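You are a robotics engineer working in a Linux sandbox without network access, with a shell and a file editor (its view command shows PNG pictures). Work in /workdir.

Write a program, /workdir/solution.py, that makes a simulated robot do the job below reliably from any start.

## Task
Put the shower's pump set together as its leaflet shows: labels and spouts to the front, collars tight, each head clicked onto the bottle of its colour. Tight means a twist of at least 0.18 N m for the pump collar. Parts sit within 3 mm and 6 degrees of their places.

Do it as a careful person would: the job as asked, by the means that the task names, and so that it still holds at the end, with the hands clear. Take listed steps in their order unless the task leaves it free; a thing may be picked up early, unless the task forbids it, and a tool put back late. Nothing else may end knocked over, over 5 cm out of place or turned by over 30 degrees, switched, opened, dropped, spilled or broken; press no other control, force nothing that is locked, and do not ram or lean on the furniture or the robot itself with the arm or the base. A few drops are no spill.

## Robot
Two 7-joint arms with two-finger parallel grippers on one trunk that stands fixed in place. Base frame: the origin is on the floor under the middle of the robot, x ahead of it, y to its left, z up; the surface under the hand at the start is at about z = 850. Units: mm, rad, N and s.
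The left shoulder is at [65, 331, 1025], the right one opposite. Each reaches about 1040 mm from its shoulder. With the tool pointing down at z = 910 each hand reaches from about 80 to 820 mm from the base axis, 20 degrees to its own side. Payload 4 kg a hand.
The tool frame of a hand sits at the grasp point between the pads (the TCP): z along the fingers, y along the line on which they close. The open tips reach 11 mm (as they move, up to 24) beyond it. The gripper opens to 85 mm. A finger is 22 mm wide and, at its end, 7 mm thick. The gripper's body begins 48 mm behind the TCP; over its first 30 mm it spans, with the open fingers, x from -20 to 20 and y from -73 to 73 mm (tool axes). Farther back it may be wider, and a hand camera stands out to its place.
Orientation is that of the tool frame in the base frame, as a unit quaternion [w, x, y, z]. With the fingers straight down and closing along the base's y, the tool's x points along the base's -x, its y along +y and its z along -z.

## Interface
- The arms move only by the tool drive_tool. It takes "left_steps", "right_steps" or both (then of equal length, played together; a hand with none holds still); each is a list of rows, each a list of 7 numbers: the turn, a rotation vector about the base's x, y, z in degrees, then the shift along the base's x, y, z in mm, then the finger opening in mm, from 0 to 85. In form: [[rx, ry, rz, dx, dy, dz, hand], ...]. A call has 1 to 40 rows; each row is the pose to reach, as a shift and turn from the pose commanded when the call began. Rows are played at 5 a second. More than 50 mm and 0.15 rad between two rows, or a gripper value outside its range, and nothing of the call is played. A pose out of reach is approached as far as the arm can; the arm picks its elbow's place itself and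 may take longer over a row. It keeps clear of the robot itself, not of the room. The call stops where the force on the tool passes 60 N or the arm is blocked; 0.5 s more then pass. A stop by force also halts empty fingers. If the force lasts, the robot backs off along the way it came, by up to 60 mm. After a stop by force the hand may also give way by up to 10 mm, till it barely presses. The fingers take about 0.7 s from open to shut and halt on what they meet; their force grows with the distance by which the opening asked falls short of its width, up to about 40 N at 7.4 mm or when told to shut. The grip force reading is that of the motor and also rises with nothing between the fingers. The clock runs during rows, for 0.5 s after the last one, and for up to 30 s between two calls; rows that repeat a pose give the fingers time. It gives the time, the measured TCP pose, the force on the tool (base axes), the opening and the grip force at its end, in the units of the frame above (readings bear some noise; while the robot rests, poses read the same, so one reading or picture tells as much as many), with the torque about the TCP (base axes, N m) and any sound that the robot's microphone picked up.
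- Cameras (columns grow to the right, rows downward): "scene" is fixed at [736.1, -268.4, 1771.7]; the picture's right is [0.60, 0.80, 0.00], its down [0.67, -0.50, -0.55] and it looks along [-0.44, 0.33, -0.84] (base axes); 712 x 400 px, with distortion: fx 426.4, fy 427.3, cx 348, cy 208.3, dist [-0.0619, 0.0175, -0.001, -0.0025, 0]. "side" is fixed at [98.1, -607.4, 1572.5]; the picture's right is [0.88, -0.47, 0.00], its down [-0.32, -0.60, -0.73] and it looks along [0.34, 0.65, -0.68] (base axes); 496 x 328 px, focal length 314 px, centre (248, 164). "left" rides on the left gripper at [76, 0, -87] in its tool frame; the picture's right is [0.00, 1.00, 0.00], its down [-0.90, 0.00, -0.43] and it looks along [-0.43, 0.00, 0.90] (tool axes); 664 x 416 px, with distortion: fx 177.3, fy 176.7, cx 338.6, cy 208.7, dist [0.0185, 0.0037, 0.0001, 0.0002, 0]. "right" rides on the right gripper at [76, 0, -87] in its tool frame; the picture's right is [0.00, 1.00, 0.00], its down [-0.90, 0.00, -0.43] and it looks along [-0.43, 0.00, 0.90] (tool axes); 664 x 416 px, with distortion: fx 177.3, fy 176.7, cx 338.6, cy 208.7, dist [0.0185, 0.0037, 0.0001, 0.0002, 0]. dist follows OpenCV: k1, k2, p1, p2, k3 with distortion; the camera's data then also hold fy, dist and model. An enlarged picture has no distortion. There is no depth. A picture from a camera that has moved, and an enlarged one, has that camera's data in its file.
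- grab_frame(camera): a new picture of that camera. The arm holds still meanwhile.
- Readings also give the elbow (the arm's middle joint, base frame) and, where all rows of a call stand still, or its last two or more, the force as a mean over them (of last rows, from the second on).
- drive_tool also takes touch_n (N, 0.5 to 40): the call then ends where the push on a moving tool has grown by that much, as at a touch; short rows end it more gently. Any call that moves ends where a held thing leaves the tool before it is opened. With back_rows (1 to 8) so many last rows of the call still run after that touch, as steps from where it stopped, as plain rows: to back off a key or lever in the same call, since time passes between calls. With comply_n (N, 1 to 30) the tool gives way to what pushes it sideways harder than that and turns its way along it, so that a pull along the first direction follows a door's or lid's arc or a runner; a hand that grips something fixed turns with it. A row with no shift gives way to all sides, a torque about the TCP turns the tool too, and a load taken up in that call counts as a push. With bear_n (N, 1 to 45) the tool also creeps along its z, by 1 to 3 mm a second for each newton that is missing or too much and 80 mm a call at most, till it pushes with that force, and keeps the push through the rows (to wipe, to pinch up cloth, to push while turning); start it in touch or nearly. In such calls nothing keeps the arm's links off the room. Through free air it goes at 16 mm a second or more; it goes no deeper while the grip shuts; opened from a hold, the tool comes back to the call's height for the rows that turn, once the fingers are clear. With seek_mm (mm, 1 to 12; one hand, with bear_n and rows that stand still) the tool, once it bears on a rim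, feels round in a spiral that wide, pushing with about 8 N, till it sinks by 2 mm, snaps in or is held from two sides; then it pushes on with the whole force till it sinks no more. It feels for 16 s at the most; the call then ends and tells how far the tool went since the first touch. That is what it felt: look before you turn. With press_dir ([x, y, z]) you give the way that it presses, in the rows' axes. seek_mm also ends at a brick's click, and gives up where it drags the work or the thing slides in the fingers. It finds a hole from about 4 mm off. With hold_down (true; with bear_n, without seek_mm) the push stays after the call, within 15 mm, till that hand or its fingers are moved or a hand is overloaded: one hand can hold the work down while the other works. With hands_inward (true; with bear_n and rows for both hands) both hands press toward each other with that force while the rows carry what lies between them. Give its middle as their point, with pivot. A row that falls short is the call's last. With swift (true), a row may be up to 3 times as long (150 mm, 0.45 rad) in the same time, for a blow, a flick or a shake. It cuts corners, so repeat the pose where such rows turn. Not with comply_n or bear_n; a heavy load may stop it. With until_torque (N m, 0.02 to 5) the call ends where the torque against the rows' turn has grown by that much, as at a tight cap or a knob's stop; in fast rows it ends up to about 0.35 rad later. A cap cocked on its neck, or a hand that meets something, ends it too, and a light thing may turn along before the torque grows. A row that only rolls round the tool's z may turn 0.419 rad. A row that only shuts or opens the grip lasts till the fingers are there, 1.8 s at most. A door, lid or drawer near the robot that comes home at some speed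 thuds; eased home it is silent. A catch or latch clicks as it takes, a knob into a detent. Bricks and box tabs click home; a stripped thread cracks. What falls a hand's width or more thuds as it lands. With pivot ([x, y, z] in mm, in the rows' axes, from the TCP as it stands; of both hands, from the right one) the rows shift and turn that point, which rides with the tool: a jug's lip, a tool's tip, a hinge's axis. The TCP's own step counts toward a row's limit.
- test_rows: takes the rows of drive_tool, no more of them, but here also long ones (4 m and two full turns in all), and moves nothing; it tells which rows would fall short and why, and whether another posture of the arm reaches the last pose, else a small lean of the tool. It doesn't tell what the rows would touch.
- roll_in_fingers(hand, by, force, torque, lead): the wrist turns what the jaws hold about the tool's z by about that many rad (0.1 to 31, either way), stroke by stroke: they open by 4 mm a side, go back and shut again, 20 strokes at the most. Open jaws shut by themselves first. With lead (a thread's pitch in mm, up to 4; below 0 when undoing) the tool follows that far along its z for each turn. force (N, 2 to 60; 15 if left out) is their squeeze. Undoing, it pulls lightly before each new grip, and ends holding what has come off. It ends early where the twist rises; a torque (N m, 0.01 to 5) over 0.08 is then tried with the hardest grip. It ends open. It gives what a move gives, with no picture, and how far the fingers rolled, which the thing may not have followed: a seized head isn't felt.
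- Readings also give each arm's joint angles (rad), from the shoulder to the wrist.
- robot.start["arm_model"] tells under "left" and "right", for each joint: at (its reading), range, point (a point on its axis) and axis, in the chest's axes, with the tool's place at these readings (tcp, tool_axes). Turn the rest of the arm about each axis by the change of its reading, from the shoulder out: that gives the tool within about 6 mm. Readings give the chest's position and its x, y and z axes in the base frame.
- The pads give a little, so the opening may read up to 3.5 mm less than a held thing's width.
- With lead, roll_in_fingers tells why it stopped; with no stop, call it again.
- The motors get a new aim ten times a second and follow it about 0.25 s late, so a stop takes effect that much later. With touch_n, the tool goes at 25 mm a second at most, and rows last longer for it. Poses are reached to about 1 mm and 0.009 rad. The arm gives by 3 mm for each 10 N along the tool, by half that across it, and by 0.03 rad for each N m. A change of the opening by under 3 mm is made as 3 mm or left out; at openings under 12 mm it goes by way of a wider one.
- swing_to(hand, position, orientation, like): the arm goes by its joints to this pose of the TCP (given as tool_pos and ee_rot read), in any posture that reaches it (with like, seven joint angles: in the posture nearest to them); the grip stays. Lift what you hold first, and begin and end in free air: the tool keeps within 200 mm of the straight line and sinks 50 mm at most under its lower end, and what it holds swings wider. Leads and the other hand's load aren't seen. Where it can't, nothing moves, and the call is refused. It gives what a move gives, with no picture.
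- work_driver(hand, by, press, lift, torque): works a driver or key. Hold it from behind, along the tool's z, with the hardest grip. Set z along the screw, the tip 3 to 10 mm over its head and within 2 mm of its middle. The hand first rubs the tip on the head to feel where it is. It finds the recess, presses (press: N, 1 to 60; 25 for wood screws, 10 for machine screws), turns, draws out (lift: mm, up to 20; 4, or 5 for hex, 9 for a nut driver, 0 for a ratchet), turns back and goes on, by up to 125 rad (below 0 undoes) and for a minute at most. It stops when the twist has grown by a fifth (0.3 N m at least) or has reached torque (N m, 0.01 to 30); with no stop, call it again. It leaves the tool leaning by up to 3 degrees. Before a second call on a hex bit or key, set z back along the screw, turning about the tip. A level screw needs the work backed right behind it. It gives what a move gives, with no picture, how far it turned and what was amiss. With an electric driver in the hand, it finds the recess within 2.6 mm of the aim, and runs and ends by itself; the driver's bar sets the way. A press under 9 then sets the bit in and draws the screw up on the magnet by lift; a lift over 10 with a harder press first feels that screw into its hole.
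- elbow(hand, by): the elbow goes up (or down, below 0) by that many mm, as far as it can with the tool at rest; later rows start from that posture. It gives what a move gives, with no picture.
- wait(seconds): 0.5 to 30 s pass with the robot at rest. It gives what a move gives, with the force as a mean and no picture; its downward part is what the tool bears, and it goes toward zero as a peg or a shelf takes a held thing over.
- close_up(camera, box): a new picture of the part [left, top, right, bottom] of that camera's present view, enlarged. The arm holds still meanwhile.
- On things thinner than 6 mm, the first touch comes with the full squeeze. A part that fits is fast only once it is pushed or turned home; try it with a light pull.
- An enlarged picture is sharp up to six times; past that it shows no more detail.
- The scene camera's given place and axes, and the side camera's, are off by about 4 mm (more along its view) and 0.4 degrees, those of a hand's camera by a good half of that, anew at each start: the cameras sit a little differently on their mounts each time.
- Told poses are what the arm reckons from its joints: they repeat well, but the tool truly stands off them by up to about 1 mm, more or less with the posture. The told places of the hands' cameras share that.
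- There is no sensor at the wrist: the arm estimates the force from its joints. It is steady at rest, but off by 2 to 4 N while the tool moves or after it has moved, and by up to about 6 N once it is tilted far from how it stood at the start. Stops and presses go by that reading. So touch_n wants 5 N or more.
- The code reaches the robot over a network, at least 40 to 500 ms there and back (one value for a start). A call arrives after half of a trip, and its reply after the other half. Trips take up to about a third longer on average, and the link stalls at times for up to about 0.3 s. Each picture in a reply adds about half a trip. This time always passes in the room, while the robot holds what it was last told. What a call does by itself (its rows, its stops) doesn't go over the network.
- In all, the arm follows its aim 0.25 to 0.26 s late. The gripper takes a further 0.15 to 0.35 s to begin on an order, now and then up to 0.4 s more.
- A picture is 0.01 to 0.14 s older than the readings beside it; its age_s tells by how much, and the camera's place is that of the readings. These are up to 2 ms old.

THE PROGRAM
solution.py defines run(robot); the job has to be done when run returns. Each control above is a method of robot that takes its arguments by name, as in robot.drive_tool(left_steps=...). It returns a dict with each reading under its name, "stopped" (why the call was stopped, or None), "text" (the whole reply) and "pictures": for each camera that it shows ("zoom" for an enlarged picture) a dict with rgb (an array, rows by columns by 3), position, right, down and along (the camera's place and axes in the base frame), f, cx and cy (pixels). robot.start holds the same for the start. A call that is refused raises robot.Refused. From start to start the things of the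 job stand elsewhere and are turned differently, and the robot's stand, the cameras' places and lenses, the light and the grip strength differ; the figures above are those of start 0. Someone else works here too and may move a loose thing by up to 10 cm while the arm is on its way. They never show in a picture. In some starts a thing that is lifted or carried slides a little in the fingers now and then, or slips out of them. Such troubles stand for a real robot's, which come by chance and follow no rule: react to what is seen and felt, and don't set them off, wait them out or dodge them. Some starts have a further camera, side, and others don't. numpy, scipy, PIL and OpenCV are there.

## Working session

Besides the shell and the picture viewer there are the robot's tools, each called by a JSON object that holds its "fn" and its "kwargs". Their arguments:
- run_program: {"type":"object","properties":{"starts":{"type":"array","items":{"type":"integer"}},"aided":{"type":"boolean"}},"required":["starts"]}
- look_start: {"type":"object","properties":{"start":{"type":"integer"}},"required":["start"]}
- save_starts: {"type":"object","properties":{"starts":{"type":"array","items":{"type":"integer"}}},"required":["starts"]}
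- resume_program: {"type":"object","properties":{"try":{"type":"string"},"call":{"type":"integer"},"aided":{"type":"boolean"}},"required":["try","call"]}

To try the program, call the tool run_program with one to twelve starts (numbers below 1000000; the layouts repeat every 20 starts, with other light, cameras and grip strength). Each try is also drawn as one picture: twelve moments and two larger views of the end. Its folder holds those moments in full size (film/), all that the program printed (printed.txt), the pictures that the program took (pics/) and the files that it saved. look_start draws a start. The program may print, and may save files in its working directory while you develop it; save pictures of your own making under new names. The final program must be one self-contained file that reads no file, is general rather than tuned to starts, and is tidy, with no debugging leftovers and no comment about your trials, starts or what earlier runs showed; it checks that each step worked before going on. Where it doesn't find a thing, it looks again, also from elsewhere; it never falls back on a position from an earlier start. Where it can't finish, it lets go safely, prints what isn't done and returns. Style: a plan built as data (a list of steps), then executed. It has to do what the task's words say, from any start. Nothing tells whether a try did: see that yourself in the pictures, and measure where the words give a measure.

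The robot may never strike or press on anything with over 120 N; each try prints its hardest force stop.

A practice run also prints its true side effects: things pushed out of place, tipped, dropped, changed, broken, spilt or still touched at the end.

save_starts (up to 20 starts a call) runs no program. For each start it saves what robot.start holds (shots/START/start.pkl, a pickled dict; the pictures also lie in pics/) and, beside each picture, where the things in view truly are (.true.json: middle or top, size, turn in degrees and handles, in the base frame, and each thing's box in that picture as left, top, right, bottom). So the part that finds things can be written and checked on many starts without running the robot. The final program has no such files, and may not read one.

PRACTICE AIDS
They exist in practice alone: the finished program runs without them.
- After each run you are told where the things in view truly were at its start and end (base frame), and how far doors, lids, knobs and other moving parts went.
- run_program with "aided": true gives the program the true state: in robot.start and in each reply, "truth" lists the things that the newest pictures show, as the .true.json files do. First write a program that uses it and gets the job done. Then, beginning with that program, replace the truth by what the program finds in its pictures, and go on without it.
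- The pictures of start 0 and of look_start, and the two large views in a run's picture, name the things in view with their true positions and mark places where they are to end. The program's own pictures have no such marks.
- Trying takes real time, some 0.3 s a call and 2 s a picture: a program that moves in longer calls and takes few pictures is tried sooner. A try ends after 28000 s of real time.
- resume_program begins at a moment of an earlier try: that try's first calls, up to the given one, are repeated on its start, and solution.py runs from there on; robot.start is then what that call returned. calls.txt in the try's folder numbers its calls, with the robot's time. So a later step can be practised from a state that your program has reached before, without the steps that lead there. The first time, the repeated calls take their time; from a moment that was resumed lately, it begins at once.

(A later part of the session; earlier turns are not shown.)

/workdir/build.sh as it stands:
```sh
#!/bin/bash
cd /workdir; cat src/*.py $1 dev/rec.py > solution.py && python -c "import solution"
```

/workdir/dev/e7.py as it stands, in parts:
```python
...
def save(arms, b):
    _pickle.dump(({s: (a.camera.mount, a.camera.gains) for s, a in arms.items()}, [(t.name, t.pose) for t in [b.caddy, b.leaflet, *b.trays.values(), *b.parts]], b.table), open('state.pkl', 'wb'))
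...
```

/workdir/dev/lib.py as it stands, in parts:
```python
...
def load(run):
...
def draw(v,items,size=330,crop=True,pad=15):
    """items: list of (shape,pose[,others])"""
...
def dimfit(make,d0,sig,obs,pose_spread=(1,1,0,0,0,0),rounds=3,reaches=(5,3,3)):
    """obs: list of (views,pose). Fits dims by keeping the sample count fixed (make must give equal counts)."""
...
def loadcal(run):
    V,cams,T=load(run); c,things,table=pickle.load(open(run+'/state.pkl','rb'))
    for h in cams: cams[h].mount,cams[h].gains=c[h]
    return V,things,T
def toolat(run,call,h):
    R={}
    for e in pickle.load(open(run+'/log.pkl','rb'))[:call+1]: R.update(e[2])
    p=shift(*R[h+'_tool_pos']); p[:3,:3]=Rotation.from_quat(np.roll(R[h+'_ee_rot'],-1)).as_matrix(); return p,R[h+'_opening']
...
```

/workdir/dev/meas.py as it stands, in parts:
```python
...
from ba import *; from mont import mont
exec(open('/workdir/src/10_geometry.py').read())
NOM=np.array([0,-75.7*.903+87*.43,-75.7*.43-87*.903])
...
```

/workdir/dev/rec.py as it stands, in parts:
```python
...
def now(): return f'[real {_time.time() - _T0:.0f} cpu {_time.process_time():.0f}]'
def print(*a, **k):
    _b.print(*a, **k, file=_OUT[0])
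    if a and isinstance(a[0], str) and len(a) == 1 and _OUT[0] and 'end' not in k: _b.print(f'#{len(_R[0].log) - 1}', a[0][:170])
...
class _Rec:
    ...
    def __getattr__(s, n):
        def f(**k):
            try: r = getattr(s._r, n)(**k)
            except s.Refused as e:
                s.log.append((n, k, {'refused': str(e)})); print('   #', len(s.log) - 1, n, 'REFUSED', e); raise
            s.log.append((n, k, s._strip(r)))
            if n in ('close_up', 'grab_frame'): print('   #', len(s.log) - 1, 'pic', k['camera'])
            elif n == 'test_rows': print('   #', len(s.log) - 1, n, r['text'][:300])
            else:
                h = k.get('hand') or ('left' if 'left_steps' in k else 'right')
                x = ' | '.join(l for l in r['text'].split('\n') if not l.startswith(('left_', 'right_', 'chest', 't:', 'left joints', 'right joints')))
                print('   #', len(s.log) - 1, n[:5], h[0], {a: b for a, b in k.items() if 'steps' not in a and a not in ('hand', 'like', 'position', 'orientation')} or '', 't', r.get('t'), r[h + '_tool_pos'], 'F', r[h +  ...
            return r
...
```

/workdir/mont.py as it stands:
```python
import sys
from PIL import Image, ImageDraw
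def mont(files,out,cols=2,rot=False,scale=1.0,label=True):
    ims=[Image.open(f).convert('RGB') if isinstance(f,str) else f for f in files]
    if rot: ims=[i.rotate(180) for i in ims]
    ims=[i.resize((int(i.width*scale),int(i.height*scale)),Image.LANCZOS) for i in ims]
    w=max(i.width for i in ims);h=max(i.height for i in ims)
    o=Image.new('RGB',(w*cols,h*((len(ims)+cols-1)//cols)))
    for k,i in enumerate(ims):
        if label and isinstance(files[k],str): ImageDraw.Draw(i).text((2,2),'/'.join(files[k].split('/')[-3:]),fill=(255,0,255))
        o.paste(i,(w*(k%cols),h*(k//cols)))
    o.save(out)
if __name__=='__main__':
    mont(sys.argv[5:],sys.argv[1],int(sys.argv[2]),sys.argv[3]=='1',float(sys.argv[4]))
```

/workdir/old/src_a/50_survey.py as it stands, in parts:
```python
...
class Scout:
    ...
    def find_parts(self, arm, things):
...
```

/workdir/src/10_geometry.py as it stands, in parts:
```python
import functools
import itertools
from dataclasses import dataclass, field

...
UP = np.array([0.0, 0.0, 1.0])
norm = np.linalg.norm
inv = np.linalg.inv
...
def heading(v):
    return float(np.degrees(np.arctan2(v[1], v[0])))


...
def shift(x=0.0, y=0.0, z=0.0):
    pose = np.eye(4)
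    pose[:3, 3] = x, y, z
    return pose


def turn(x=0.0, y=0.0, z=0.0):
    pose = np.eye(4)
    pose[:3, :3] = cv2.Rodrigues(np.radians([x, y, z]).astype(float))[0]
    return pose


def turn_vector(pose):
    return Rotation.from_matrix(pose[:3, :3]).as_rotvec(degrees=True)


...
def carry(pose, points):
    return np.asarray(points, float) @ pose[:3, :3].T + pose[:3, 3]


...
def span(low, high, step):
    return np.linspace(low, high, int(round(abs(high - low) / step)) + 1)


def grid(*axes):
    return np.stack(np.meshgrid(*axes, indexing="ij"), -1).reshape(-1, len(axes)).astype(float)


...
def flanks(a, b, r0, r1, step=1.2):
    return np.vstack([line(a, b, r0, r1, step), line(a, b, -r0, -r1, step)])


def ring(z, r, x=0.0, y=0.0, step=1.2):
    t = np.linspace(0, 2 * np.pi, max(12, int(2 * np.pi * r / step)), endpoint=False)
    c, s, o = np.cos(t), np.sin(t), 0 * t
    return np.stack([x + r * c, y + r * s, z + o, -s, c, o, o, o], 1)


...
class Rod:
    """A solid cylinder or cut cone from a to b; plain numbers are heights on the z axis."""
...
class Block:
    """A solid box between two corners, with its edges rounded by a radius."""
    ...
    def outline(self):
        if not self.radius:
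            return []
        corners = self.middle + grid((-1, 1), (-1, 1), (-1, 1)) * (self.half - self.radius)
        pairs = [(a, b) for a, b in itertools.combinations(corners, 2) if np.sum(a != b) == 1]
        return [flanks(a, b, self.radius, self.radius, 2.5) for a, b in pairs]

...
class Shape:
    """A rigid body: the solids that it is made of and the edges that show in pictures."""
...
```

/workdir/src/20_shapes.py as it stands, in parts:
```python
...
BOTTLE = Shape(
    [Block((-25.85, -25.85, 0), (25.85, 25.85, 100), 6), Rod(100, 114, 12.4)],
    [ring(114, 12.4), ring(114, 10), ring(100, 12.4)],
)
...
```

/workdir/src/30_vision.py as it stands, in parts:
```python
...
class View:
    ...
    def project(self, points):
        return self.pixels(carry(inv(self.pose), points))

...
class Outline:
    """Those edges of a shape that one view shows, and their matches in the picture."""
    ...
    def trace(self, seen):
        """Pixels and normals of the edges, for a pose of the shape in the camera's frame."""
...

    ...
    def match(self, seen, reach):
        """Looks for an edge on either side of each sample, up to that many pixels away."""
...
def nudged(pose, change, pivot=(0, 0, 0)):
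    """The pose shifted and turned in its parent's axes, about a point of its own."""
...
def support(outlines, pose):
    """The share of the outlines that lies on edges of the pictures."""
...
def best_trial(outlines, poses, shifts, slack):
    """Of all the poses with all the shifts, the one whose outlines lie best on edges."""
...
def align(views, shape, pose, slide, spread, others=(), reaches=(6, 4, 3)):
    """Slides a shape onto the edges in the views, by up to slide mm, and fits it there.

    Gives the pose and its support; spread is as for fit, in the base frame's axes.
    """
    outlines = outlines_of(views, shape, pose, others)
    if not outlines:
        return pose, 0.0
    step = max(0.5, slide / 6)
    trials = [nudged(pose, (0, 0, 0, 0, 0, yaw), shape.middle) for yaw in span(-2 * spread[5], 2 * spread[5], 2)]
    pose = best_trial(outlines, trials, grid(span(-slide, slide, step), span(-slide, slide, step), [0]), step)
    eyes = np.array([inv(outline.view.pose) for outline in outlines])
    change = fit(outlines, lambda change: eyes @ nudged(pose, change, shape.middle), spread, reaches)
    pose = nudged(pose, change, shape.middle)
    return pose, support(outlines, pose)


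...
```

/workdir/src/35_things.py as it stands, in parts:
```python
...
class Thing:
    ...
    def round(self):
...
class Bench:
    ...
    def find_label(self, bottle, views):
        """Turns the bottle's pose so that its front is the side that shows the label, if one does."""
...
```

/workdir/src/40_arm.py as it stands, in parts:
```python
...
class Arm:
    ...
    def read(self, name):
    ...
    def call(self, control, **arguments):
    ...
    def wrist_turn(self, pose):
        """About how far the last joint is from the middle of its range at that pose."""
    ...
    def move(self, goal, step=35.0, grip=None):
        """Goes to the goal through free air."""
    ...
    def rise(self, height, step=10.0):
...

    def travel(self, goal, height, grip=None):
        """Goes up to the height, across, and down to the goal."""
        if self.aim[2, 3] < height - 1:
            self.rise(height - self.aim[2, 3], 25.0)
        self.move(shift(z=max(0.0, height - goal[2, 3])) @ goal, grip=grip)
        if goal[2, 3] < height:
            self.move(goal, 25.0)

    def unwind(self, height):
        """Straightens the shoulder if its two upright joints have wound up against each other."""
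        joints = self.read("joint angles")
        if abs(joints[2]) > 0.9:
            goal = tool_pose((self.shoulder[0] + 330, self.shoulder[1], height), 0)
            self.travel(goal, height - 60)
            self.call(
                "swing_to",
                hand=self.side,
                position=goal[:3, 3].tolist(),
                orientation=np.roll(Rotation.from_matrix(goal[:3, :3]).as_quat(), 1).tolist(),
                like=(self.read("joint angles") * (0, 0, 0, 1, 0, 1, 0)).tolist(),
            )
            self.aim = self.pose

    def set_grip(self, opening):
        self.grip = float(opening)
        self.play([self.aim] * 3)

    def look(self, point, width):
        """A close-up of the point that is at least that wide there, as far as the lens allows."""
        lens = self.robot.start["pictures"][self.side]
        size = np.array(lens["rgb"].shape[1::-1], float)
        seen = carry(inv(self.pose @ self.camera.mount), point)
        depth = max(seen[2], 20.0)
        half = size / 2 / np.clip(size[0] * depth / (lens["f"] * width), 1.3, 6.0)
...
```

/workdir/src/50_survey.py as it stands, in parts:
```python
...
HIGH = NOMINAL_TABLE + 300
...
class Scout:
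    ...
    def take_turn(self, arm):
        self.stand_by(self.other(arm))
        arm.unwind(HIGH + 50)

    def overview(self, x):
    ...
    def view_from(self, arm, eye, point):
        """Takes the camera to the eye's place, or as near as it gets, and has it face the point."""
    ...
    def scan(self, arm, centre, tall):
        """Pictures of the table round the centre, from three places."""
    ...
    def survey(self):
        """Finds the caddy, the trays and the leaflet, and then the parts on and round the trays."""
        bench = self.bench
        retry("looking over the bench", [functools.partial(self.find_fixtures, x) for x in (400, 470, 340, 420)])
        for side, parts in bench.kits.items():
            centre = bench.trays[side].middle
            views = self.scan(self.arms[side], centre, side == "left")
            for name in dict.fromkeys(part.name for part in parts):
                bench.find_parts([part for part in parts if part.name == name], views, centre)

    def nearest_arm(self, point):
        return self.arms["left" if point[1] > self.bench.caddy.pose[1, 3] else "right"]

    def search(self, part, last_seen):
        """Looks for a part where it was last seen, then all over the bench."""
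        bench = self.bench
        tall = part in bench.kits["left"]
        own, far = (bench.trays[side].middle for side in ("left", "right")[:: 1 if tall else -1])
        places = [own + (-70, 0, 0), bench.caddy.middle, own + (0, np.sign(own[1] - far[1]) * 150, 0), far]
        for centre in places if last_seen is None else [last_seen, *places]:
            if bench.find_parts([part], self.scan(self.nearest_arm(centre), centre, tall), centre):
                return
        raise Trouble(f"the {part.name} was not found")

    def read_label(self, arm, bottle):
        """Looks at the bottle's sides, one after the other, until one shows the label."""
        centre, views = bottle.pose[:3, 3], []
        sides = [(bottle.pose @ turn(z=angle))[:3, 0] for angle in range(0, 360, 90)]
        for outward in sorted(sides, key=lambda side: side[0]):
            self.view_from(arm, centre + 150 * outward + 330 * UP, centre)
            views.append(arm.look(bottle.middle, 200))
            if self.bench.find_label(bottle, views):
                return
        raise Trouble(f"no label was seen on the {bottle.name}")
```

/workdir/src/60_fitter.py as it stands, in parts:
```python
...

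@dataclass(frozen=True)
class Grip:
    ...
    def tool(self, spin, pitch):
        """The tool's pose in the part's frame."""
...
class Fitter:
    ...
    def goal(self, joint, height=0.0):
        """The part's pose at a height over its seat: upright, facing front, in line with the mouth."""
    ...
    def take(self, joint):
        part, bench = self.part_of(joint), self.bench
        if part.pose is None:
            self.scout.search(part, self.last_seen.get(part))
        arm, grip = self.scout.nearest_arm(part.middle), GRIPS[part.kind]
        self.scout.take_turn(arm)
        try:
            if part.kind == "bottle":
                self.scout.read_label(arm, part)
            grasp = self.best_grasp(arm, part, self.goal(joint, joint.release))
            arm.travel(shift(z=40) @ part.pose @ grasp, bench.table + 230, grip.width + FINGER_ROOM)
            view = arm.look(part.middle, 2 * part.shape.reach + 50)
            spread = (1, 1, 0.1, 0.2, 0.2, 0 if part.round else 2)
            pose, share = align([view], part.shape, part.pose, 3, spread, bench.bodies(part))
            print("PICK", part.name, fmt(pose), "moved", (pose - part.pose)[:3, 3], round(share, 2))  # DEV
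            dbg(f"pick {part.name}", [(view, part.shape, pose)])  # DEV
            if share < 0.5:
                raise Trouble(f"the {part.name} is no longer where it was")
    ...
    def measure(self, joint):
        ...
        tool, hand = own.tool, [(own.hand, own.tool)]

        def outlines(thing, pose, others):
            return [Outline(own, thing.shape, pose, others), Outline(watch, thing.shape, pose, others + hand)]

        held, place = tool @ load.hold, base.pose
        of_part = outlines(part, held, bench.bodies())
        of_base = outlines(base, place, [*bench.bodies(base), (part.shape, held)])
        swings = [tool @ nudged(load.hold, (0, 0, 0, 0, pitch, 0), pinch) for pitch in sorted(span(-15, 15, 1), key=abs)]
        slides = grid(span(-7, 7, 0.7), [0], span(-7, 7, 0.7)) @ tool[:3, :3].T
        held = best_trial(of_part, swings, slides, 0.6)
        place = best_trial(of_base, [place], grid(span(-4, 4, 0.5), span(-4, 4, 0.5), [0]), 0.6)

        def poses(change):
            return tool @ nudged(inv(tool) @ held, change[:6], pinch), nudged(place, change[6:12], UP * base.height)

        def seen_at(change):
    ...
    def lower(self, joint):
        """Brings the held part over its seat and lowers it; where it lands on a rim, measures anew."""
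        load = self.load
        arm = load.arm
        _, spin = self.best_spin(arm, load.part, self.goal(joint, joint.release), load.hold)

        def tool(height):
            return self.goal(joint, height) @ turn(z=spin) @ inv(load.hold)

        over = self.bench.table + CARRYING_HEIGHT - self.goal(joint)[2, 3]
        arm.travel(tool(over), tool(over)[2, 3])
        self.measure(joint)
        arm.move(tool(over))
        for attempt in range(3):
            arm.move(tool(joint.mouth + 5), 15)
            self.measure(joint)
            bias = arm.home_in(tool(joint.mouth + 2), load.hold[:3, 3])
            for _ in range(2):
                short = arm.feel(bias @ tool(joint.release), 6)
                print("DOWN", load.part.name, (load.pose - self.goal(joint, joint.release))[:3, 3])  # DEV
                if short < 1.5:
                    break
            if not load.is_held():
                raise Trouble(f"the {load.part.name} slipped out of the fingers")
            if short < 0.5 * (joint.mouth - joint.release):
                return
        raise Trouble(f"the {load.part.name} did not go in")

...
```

```bash
cd /workdir && rm -f v/*.png; ls runs/018_start2/*.jpg | tr '\n' ' '; python mont.py v/a.png 1 0 1 runs/018_start2/d0070* runs/018_start2/d0074* runs/018_start2/d0085*; python - <<'EOF'
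import pickle,numpy as np
log=pickle.load(open('/workdir/runs/018_start2/log.pkl','rb'))
for i,e in enumerate(log[:109]):
    if ('left_steps' in e[1] or e[1].get('hand')=='left') and not 70<i<97: print(i,e[0][:5],np.round(e[2]['left_tool_pos']),np.round(e[2]['left_joint angles'],1),np.round(e[2]['left_elbow']))
EOF
```

```text
runs/018_start2/d0063_pick_orange_bottle.jpg runs/018_start2/d0070_meas_orange_bottle.jpg runs/018_start2/d0074_meas_orange_bottle.jpg runs/018_start2/d0085_meas_orange_bottle.jpg runs/018_start2/d0096_insp_orange_bottle.jpg runs/018_start2/d0102_pick_green_bottle.jpg 1 drive [ 410.  207. 1150.] [-0.6  0.4 -1.5  1.4  0.4  1.7  2.3] [ 197.  433. 1409.]
5 drive [ 404.  214. 1176.] [-0.4  0.2 -1.   1.3  0.2  1.7  1. ] [ 139.  374. 1436.]
6 drive [ 400.  220. 1200.] [-0.2  0.2 -0.7  1.2  0.1  1.8 -0.4] [ 122.  352. 1440.]
13 drive [ 376.   81. 1126.] [-0.   0.4 -1.1  1.3  0.3  1.6  0.5] [ 206.  345. 1419.]
14 drive [ 354.  -46. 1060.] [ 0.3  0.7 -1.3  1.3  0.7  1.6  1.4] [ 320.  266. 1350.]
17 drive [ 353.  -46. 1060.] [ 0.5  0.5 -0.8  1.3  0.3  1.5 -0.4] [ 244.  248. 1394.]
18 drive [ 354.  -46. 1060.] [ 0.7  0.4 -0.4  1.3  0.1  1.4 -2. ] [ 199.  226. 1408.]
21 drive [ 353.  -45. 1130.] [ 0.5  0.5 -0.8  1.1  0.3  1.7 -0.3] [ 236.  244. 1398.]
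24 drive [ 301.  272. 1100.] [-0.6 -0.  -0.1  2.  -0.6  1.6  0.6] [  45.  326. 1445.]
25 drive [ 301.  273. 1080.] [-0.6 -0.  -0.1  2.  -0.6  1.6  0.7] [  51.  330. 1446.]
50 drive [ 403.  128. 1168.] [ 0.2  0.4 -0.4  1.   0.   1.9 -0.6] [ 214.  306. 1416.]
53 drive [ 249.  286. 1139.] [-0.1 -0.4 -0.2  1.9 -0.1  1.5 -0.1] [-115.  325. 1407.]
56 drive [ 402.  446. 1168.] [-0.2  0.3  0.1  1.2  0.   1.9  0.3] [ 167.  357. 1431.]
59 drive [ 246.  286. 1081.] [-0.1 -0.7 -0.2  2.2 -0.1  1.2 -0.1] [-199.  310. 1356.]
61 drive [ 430.  291. 1081.] [ 0.1  0.2 -0.   1.6  0.   1.4  0.9] [ 123.  331. 1441.]
62 drive [ 430.  291. 1021.] [ 0.1  0.2 -0.   1.7  0.   1.2  0.9] [ 138.  330. 1438.]
64 drive [430. 290. 981.] [ 0.1  0.2 -0.   1.8  0.   1.1  0.9] [ 154.  329. 1435.]
65 drive [430. 290. 981.] [ 0.1  0.2 -0.   1.8  0.   1.1  0.9] [ 154.  329. 1435.]
66 drive [ 430.  290. 1026.] [ 0.1  0.2 -0.   1.7  0.   1.2  0.9] [ 137.  330. 1439.]
67 drive [ 430.  291. 1167.] [ 0.1  0.1 -0.   1.3  0.   1.7  0.9] [ 121.  331. 1441.]
68 drive [ 287.   -3. 1166.] [ 1.3  0.2  0.4  1.2 -0.1  1.7 -1.1] [  94.  242. 1435.]
97 drive [ 287.   -0. 1070.] [ 1.3  0.2  0.4  1.6 -0.1  1.4 -1.1] [  91.  245. 1436.]
98 drive [ 244.  374. 1081.] [ 1.2 -0.9  0.3  2.2  0.6  1.5 -1. ] [ -45.  637. 1293.]
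100 drive [ 428.  377. 1080.] [ 2.1 -0.8  1.2  1.6  0.8  1.8  0.3] [ 214.  593. 1315.]
101 drive [ 428.  377. 1021.] [ 2.1 -0.9  1.3  1.8  0.8  1.7  0.2] [ 220.  611. 1294.]
103 drive [428. 376. 981.] [ 2.1 -0.9  1.3  1.9  0.9  1.6  0.1] [ 231.  619. 1279.]
104 drive [428. 376. 981.] [ 2.1 -0.9  1.3  1.9  0.9  1.6  0.1] [ 231.  619. 1279.]
105 drive [ 428.  376. 1026.] [ 2.1 -0.9  1.3  1.8  0.8  1.7  0.2] [ 219.  607. 1299.]
106 drive [ 428.  376. 1166.] [ 2.  -0.6  1.3  1.3  0.6  1.9  0.5] [ 175.  532. 1376.]
107 drive [ 372.   50. 1167.] [ 3.1 -0.6  1.6  1.2  0.6  1.9 -1.2] [ 288.  336. 1379.]
108 drive [ 372.   48. 1167.] [ 3.1 -0.5  1.7  1.2  0.5  1.8 -1.2] [ 268.  335. 1391.]
```

View /workdir/v/a.png

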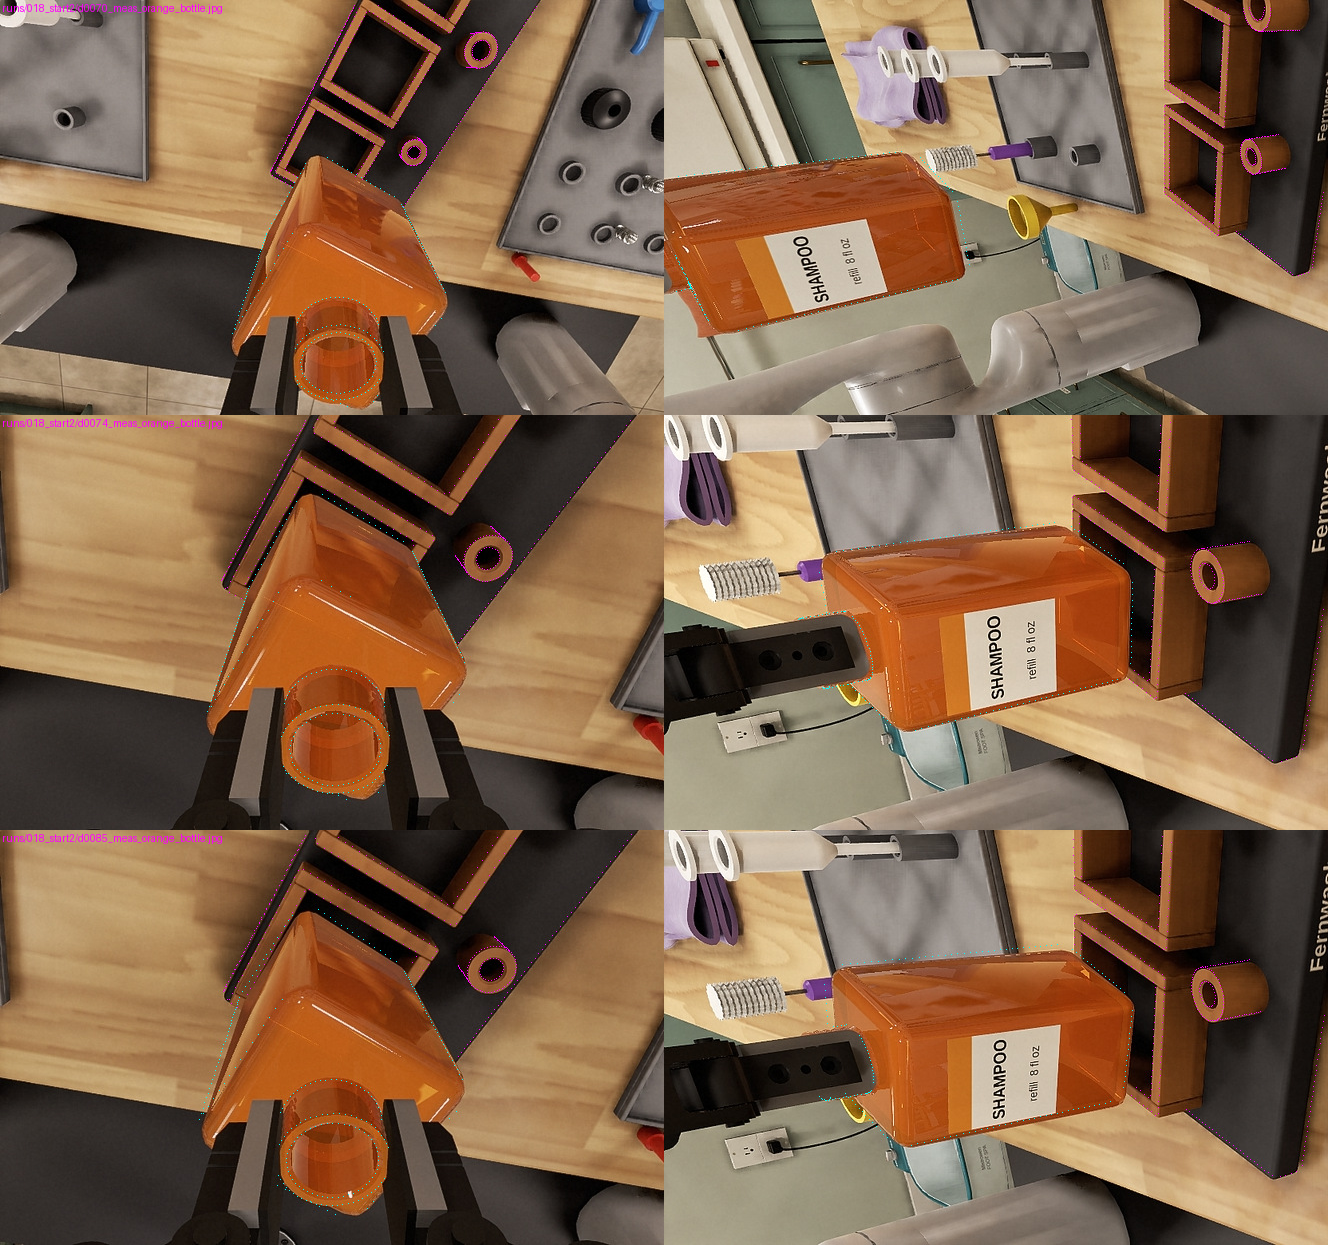

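```bash
cd /workdir && cat >> dev/lib.py <<'EOF'
class _U(pickle.Unpickler):
    def persistent_load(s,k): return {} if k in('robot','readings') else globals()[k]
def loadcp(run,n=None):
    fs=sorted(glob.glob(run+'/cp*.pkl')); f=fs[0] if n is None else [x for x in fs if int(x[-8:-4])<=n][-1]
    return _U(open(f,'rb')).load()
def loadrun(run):
    V,cams,T=load(run); sc=loadcp(run)[0]
    for h in cams: cams[h].mount,cams[h].gains=sc.arms[h].camera.mount,sc.arms[h].camera.gains
    return {v.call:v for v in V if v},sc.bench
EOF
cat > dev/t7.py <<'EOF'
exec(open('/workdir/dev/lib.py').read())
run='/workdir/runs/018_start2'; V,b=loadrun(run)
p0=shift(430.12,290.22,855.2)@turn(z=-88.6); hold=inv(toolat(run,65,'left')[0])@p0
ims=[]
for n,m in((69,70),(73,74)):
    held=V[n].tool@hold
    for k in(n,m): ims.append(draw(V[k],[(BOTTLE,held)],size=660))
mont(ims,'/workdir/v/a.png',2) if False else None
W=Image.new('RGB',(1320,1320))
for i,im in enumerate(ims): W.paste(im,(660*(i%2),660*(i//2)))
W.save('/workdir/v/a.png')
EOF
rm -f v/*.png; python dev/t7.py
```

```text
(no output)
```

View /workdir/v/a.png

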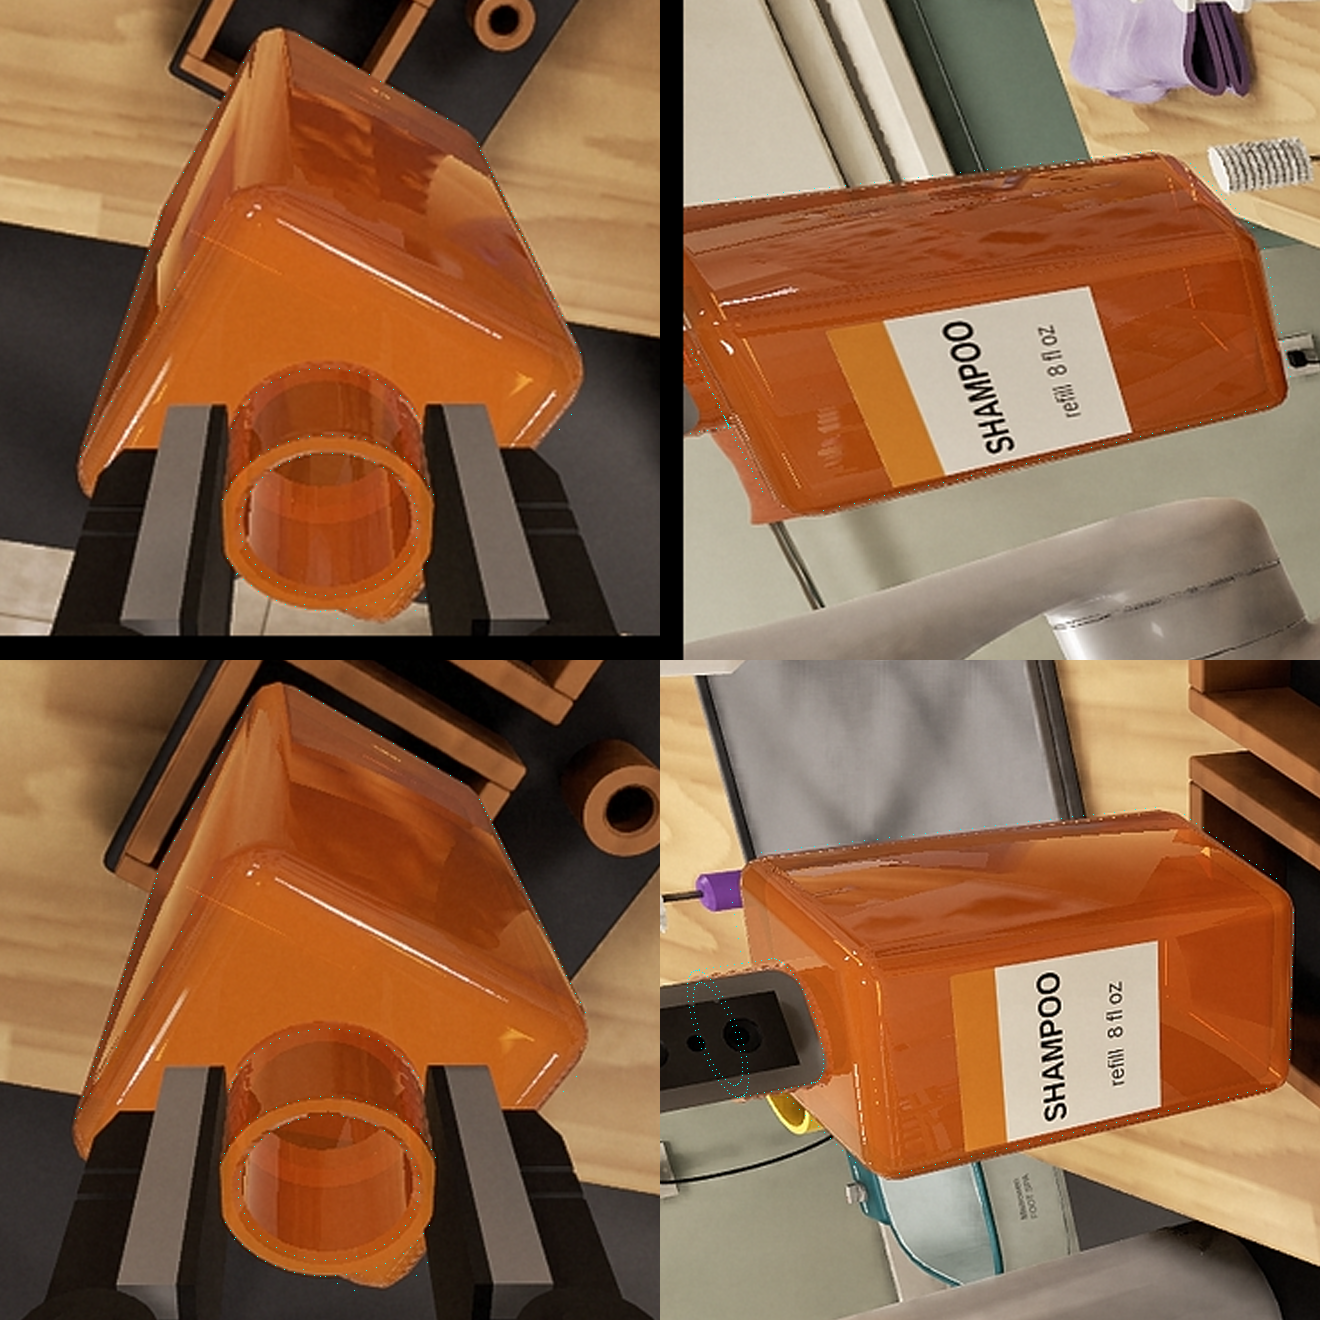

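```bash
cd /workdir && cat > dev/t7.py <<'EOF'
exec(open('/workdir/dev/lib.py').read())
import re
obs=[]
BODY=Shape([Block((-25.85, -25.85, 0), (25.85, 25.85, 100), 6)])
for run in('/workdir/runs/018_start2','/workdir/runs/014_start1'):
    V=loadrun(run)[0] if '018' in run else {v.call:v for v in loadcal(run)[0] if v}
    last=0;seen=0
    for l in open(run+'/out.txt'):
        if m:=re.match(r'\s+# (\d+)',l): last=int(m[1])
        if l.startswith('PICK') and 'bottle' in l:
            x=[float(t) for t in re.findall(r'-?\d+\.?\d*',l)]; p0=shift(*x[:3])@turn(z=x[5]); hold=inv(toolat(run,last+2,'left')[0])@p0; seen=0
        if l.startswith('MEAS') and 'bottle' in l and seen<2:
            seen+=1; vs=[V[last-1],V[last]]; p=vs[0].tool@hold; q,s=align(vs,BODY,p,0,(1,1,1,.5,.5,.5),reaches=(4,3,3)); print(last,(inv(vs[0].tool)@q-hold)[:3,3],turn_vector(inv(p)@q),s); obs.append((vs,q))
def make(d):
    return Shape([Block((-25.85,-25.85,0),(25.85,25.85,100),6),Rod(100,d[0],d[1])],[ring(d[0],d[2],step=2*np.pi*d[2]/40.5),ring(d[0],d[3],step=2*np.pi*d[3]/40.5)],outlined=True)
d,r,_=dimfit(make,(113.9,12.05,12.1,9.7),(.5,.1,.5,.5),obs,pose_spread=(.3,.3,.3,.2,.2,.2),rounds=4); print(d,r)
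ims=[]
for vs,q in obs[1::2]:
    v=vs[0]; v.rgb=v.rgb.copy(); ims.append(draw(v,[(Shape([Rod(100,114,12)],[ring(114,12,step=.3),ring(114,9.7,step=.3),ring(100,12,step=.3)]),q)],size=480,pad=25))
W=Image.new('RGB',(960,960))
for i,im in enumerate(ims): W.paste(im,(480*(i%2),480*(i//2)))
W.save('/workdir/v/a.png')
EOF
rm -f v/*.png; python dev/t7.py
```

```text
70 [ 0.34  0.11 -1.05] [-0.1  -0.03 -0.74] 0.6437726
74 [ 0.49 -0.28  0.78] [ 0.06 -0.02  0.69] 0.6655901
71 [0.1  0.19 0.41] [-0.01 -0.11  0.94] 0.7345066
74 [0.18 0.61 0.4 ] [-0.03 -0.41  0.84] 0.7785912
97 [-0.26 -0.01 -0.35] [-0.25  0.04 -0.9 ] 0.76077336
100 [-0.41  0.14  0.06] [-0.11 -0.11 -1.02] 0.76378095
119 [ 0.06 -0.07  0.17] [-0.06  0.1  -0.78] 0.7943177
122 [ 0.01 -0.08  0.36] [-0.06  0.08 -0.86] 0.7805172
[114.03  12.18  12.2    9.61] 0.6555551238500233
```

View /workdir/v/a.png

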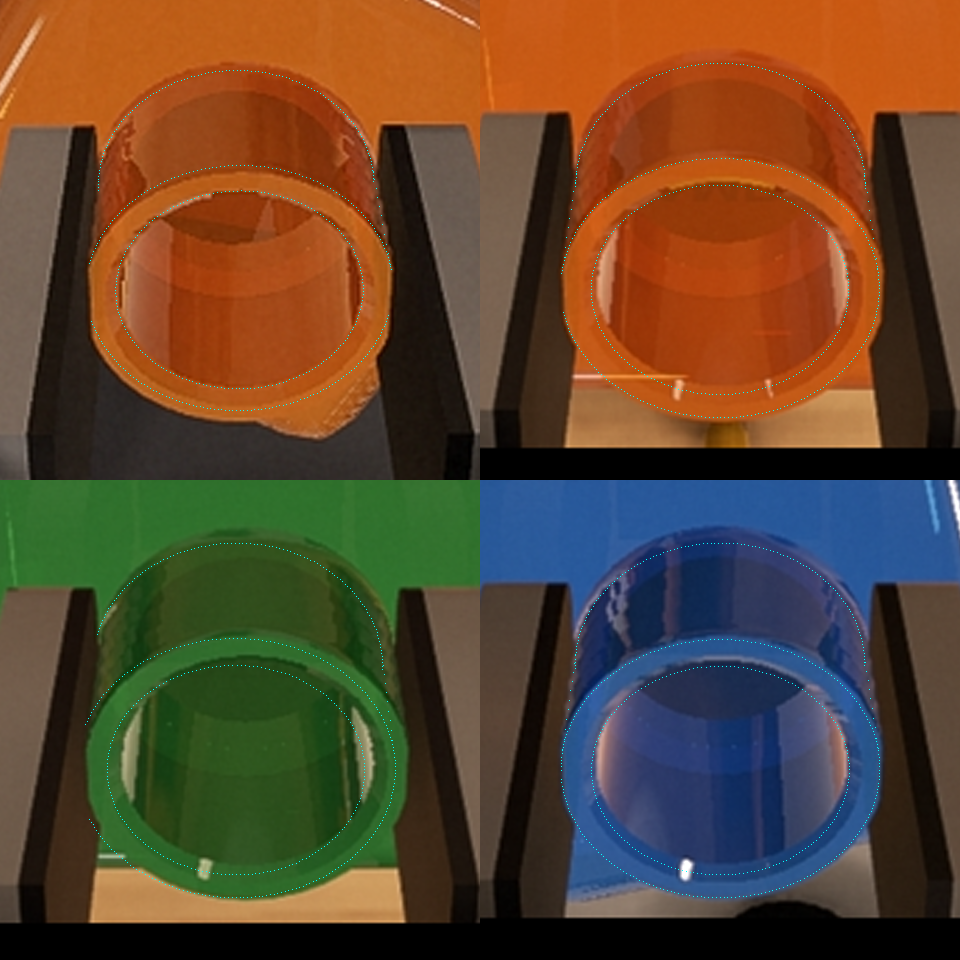

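```bash
cd /workdir && python - <<'EOF'
s=open('dev/t7.py').read()
s=s[:s.index('def make')].replace("obs.append((vs,q))","obs.append((vs,p))").replace("print(last,","(last,")
s+='''
def make(d):
    h,r,lo,hi=d; b=Block((-h,-h,lo),(h,h,hi),r)
    corners = b.middle + grid((-1, 1), (-1, 1), (-1, 1)) * (b.half - r)
    E=[flanks(a, c, r, r, norm(a-c)/(40.5 if norm(a-c)>60 else 20.5)) for a, c in itertools.combinations(corners, 2) if np.sum(a != c) == 1]
    return Shape([b],E,outlined=False)
for d0 in((25.85,6,0,100),(26,5,0,100)):
  for name,O in(('own',[([vs[0]],p) for vs,p in obs]),('watch',[([vs[1]],p) for vs,p in obs])):
    d,r,o2=dimfit(make,d0,(.05,2,.3,.3),O,pose_spread=(.5,.5,.5,.3,.3,.3),rounds=4,reaches=(6,4,3)); print(name,d,r,[round(turn_vector(inv(a[1])@b[1])[2],1) for a,b in zip(O,o2)])
ims=[]
for vs,p in obs[1::2]:
    for v in vs:
        o=Outline(v,BODY,p); px,n=o.trace(inv(v.pose)@p); P=carry(p,o.points); sc=v.focus/carry(inv(v.pose),P)[:,2]
        n*=np.sign(np.sum(n*(px-v.project(carry(p,BODY.middle))),1))[:,None]
        pr=np.float32(px[:,None]+n[:,None]*(np.linspace(-4,4,81)[None,:,None]*sc[:,None,None])); im=cv2.remap(v.rgb,pr,None,cv2.INTER_CUBIC); im=cv2.resize(im,(162,600),interpolation=cv2.INTER_NEAREST); im[::4,81]=(0,255,255); ims.append(im)
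Image.fromarray(np.hstack(ims)).save('/workdir/v/a.png')
'''
open('dev/t8.py','w').write(s)
EOF
rm -f v/*.png; python dev/t8.py
```

```text
own [ 25.82   5.32  -0.32 100.32] 0.3366738816371422 [np.float64(-0.0), np.float64(1.0), np.float64(1.1), np.float64(-1.0), np.float64(0.0), np.float64(0.0), np.float64(-0.1), np.float64(-0.1)]
watch [25.86  6.21  0.09 99.91] 0.3726051417526598 [np.float64(-2.5), np.float64(-1.2), np.float64(0.1), np.float64(0.1), np.float64(-0.3), np.float64(-0.2), np.float64(0.0), np.float64(-1.0)]
own [ 25.97   5.61  -0.31 100.31] 0.33029054815343706 [np.float64(-0.9), np.float64(0.1), np.float64(0.0), np.float64(-1.1), np.float64(1.0), np.float64(-0.2), np.float64(-1.0), np.float64(-0.2)]
watch [ 25.98   5.94  -0.18 100.18] 0.4422272349322628 [np.float64(-0.0), np.float64(-0.1), np.float64(-1.2), np.float64(-1.2), np.float64(-0.3), np.float64(-0.2), np.float64(-1.0), np.float64(0.1)]
```

View /workdir/v/a.png

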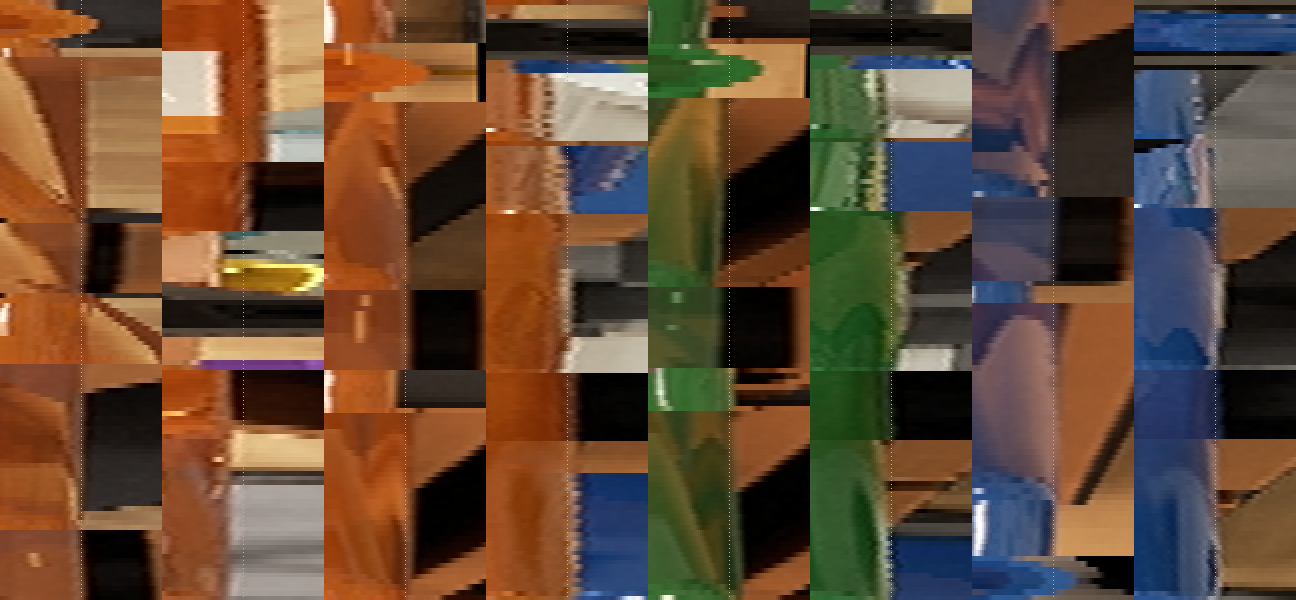

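```bash
cd /workdir && cat > ed.py <<'EOF'
def ed(path,*pairs):
    path='/workdir/'+path; s=open(path).read()
    for p in pairs:
        if len(p)==2:
            assert s.count(p[0])==1,(s.count(p[0]),p[0]); s=s.replace(*p)
        else:
            a=s.index(p[0]); b=s.index(p[1],a+1) if p[1] else len(s); s=s[:a]+p[2]+s[b:]
    open(path,'w').write(s)
EOF
python - <<'EOF'
from ed import ed
ed('src/10_geometry.py',("flanks(a, b, self.radius, self.radius, 2.5) for","flanks(a, b, self.radius, self.radius, max(1.0, norm(a - b) / 60)) for"))
ed('src/20_shapes.py',("[ring(114, 12.4), ring(114, 10), ring(100, 12.4)]","[ring(114, 12.3, step=2), ring(114, 9.6, step=2), ring(100, 12.9, step=2)]"))
ed('src/30_vision.py',('''    trials = [nudged(pose, (0, 0, 0, 0, 0, yaw), shape.middle) for yaw in span(-2 * spread[5], 2 * spread[5], 2)]
    pose = best_trial(outlines, trials, grid(span(-slide, slide, step), span(-slide, slide, step), [0]), step)
''','''    trials = [nudged(pose, (0, 0, 0, 0, 0, yaw), shape.middle) for yaw in around(2 * spread[5], 1.0)]
    pose = best_trial(outlines, trials, grid(around(slide, step), around(slide, step), [0]), step)
'''))
ed('src/10_geometry.py',('''def grid(*axes):''','''def around(limit, step):
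    """Zero and the steps to either side of it, the smallest first."""
    return sorted(step * np.arange(-(limit // step), limit // step + 1), key=abs)


def grid(*axes):'''))
ed('src/40_arm.py',('    def travel(','    def set_grip','''    def travel(self, goal, height, grip=None):
        """Goes up to the height, across, and down to the goal."""
        wound = abs(self.read("joint angles")[0] - self.easy_joints(self.aim)[0]) > 0.9
        height += 60 * wound
        over = shift(z=max(0.0, height - goal[2, 3])) @ goal
        if self.aim[2, 3] < height - 5:
            self.rise(height - self.aim[2, 3], 25.0)
        if wound:
            self.swing(over)
        self.move(over, grip=grip)
        if goal[2, 3] < height:
            self.move(goal, 25.0)

    def easy_joints(self, pose):
        """Roughly the joint angles for that pose with the elbow straight up."""
        bearing = heading(carry(pose, -self.links[2] * UP) - self.shoulder)
        joints = self.read("joint angles") * (0, 0, 0, 1, 0, 1, 0)
        joints[[0, 6]] = -self.sign * np.radians([bearing, self.wrist_turn(pose)])
        return joints

    def swing(self, goal):
        """Goes there by the joints, which unwinds a shoulder that has turned against the upper arm."""
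        with contextlib.suppress(Trouble):
            self.call(
                "swing_to",
                hand=self.side,
                position=goal[:3, 3].tolist(),
                orientation=np.roll(Rotation.from_matrix(goal[:3, :3]).as_quat(), 1).tolist(),
                like=self.easy_joints(goal).tolist(),
            )
            self.aim = self.pose

'''))
ed('src/10_geometry.py',("import functools\n","import contextlib\nimport functools\n"),("dataclass, field","dataclass"))
ed('src/50_survey.py',("        arm.unwind(HIGH + 50)\n",""),
('''                bench.find_parts([part for part in parts if part.name == name], views, centre)
''','''                bench.find_parts([part for part in parts if part.name == name], views, centre)
            for part in parts:
                self.find_front(self.arms[side], part, views)
'''),
('''            if bench.find_parts([part], self.scan(self.nearest_arm(centre), centre, tall), centre):
                return
''','''            arm = self.nearest_arm(centre)
            views = self.scan(arm, centre, tall)
            bench.find_parts([part], views, centre)
            self.find_front(arm, part, views)
            if part.pose is not None:
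                return
'''),
('    def read_label',None,'''    def find_front(self, arm, part, views):
        """Finds a bottle's label, looking at its sides if need be; without one it counts as not found."""
        if part.kind != "bottle" or part.pose is None or self.bench.find_label(part, views):
            return
        centre = part.pose[:3, 3]
        sides = [(part.pose @ turn(z=angle))[:3, 0] for angle in range(0, 360, 90)]
        for outward in sorted(sides, key=lambda side: side[0]):
            self.view_from(arm, centre + 150 * outward + 330 * UP, centre)
            if self.bench.find_label(part, [arm.look(part.middle, 200)]):
                return
        part.pose = None
'''))
ed('src/60_fitter.py',('''            if part.kind == "bottle":
                self.scout.read_label(arm, part)
''',''),
('''        swings = [''','''        def poses(change)''','''        swings = [tool @ nudged(load.hold, (0, 0, 0, 0, pitch, 0), pinch) for pitch in around(15, 1)]
        slid = best_trial(of_part, swings, grid(around(7, 0.7), [0], around(7, 0.7)) @ tool[:3, :3].T, 0.6)
        print("slide?", round(support(of_part, held), 2), round(support(of_part, slid), 2))  # DEV
        if support(of_part, slid) > support(of_part, held) + 0.1:
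            held = slid
        place = best_trial(of_base, [place], grid(around(4, 0.5), around(4, 0.5), [0]), 0.6)

'''),
('''        arm.move(tool(over))
''','''        if norm((tool(over) - arm.aim)[:2, 3]) > 3 or norm(turn_vector(tool(over) @ inv(arm.aim))) > 2:
            arm.move(tool(over))
'''))
ed('dev/rec.py',("print('   #', len(s.log) - 1, 'pic', k['camera'])","print('   #', len(s.log) - 1, 'pic', k['camera'], now())"))
EOF
./build.sh
```

```text
(no output)
```

{"fn": "run_program", "kwargs": {"starts": [2], "aided": true}}

```text
start 2: the program ran to its end; ended at 460 s after 303 calls; force stops 0; side effects: none; picture: runs/019_start2/film.png
truly, at the start (base frame, mm): shower caddy base middle [352.0, -48.0, 872.0], turned -18.0 degrees; pump barrel middle [351.0, 198.0, 910.0], turned -89.0 degrees; pump spring middle [313.0, -287.0, 866.0], turned 2.0 degrees; pump piston middle [216.0, -206.0, 872.0], turned -102.0 degrees; empty shampoo bottle middle [430.0, 290.0, 912.0], turned -89.0 degrees; pump barrel middle [349.0, 261.0, 910.0], turned -89.0 degrees; pump spring middle [264.0, -377.0, 866.0], turned 172.0 degrees; pump piston middle [318.0, -405.0, 877.0], turned 153.0 degrees; empty conditioner bottle middle [428.0, 376.0, 912.0], turned -89.0 degrees; pump barrel middle [349.0, 323.0, 910.0], turned -89.0 degrees; pump spring middle [264.0, -287.0, 866.0], turned 83.0 degrees; pump piston middle [406.0, -425.0, 877.0], turned 78.0 degrees; empty body wash bottle middle [432.0, 205.0, 912.0], turned -89.0 degrees; refill funnel middle [210.0, 298.0, 878.0], turned -69.0 degrees; bottle brush middle [270.0, 307.0, 908.0], turned -89.0 degrees; pump collar middle [364.0, -220.0, 865.0], turned -90.0 degrees
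truly, at the end (base frame, mm): shower caddy base middle [352.0, -48.0, 872.0], turned -18.0 degrees; pump barrel middle [351.0, 198.0, 910.0], turned -89.0 degrees; pump spring middle [313.0, -287.0, 866.0], turned 2.0 degrees; pump piston middle [216.0, -206.0, 872.0], turned -102.0 degrees; empty shampoo bottle middle [294.0, -19.0, 946.0], turned -18.0 degrees; pump barrel middle [295.0, -22.0, 949.0], turned -94.0 degrees; pump spring middle [264.0, -377.0, 866.0], turned 172.0 degrees; pump piston middle [318.0, -405.0, 877.0], turned 153.0 degrees; empty conditioner bottle middle [359.0, -24.0, 925.0], turned -19.0 degrees; pump barrel middle [349.0, 323.0, 910.0], turned -89.0 degrees; pump spring middle [264.0, -287.0, 866.0], turned 83.0 degrees; pump piston middle [406.0, -425.0, 877.0], turned 78.0 degrees; empty body wash bottle middle [431.0, -49.0, 925.0], turned -19.0 degrees; refill funnel middle [210.0, 298.0, 878.0], turned -69.0 degrees; bottle brush middle [270.0, 307.0, 908.0], turned -89.0 degrees; pump collar middle [364.0, -220.0, 865.0], turned -90.0 degrees
#145 to insert the barrel of the orange bottle: the barrel does not sit right
#153 to insert the barrel of the orange bottle: the left arm was stopped: stopped in row 5 (left hand): the held thing left the tool; the commanded pose is now the measured on
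#201 to insert the barrel of the orange bottle: the barrel was not found
#251 to insert the barrel of the orange bottle: the barrel was not found
#301 to insert the barrel of the orange bottle: the barrel was not found
#301 gave up to insert the barrel of the orange bottle. Not done: insert the barrel of the orange bottle; insert the barrel of the green bottle; insert the barrel of the blue
```

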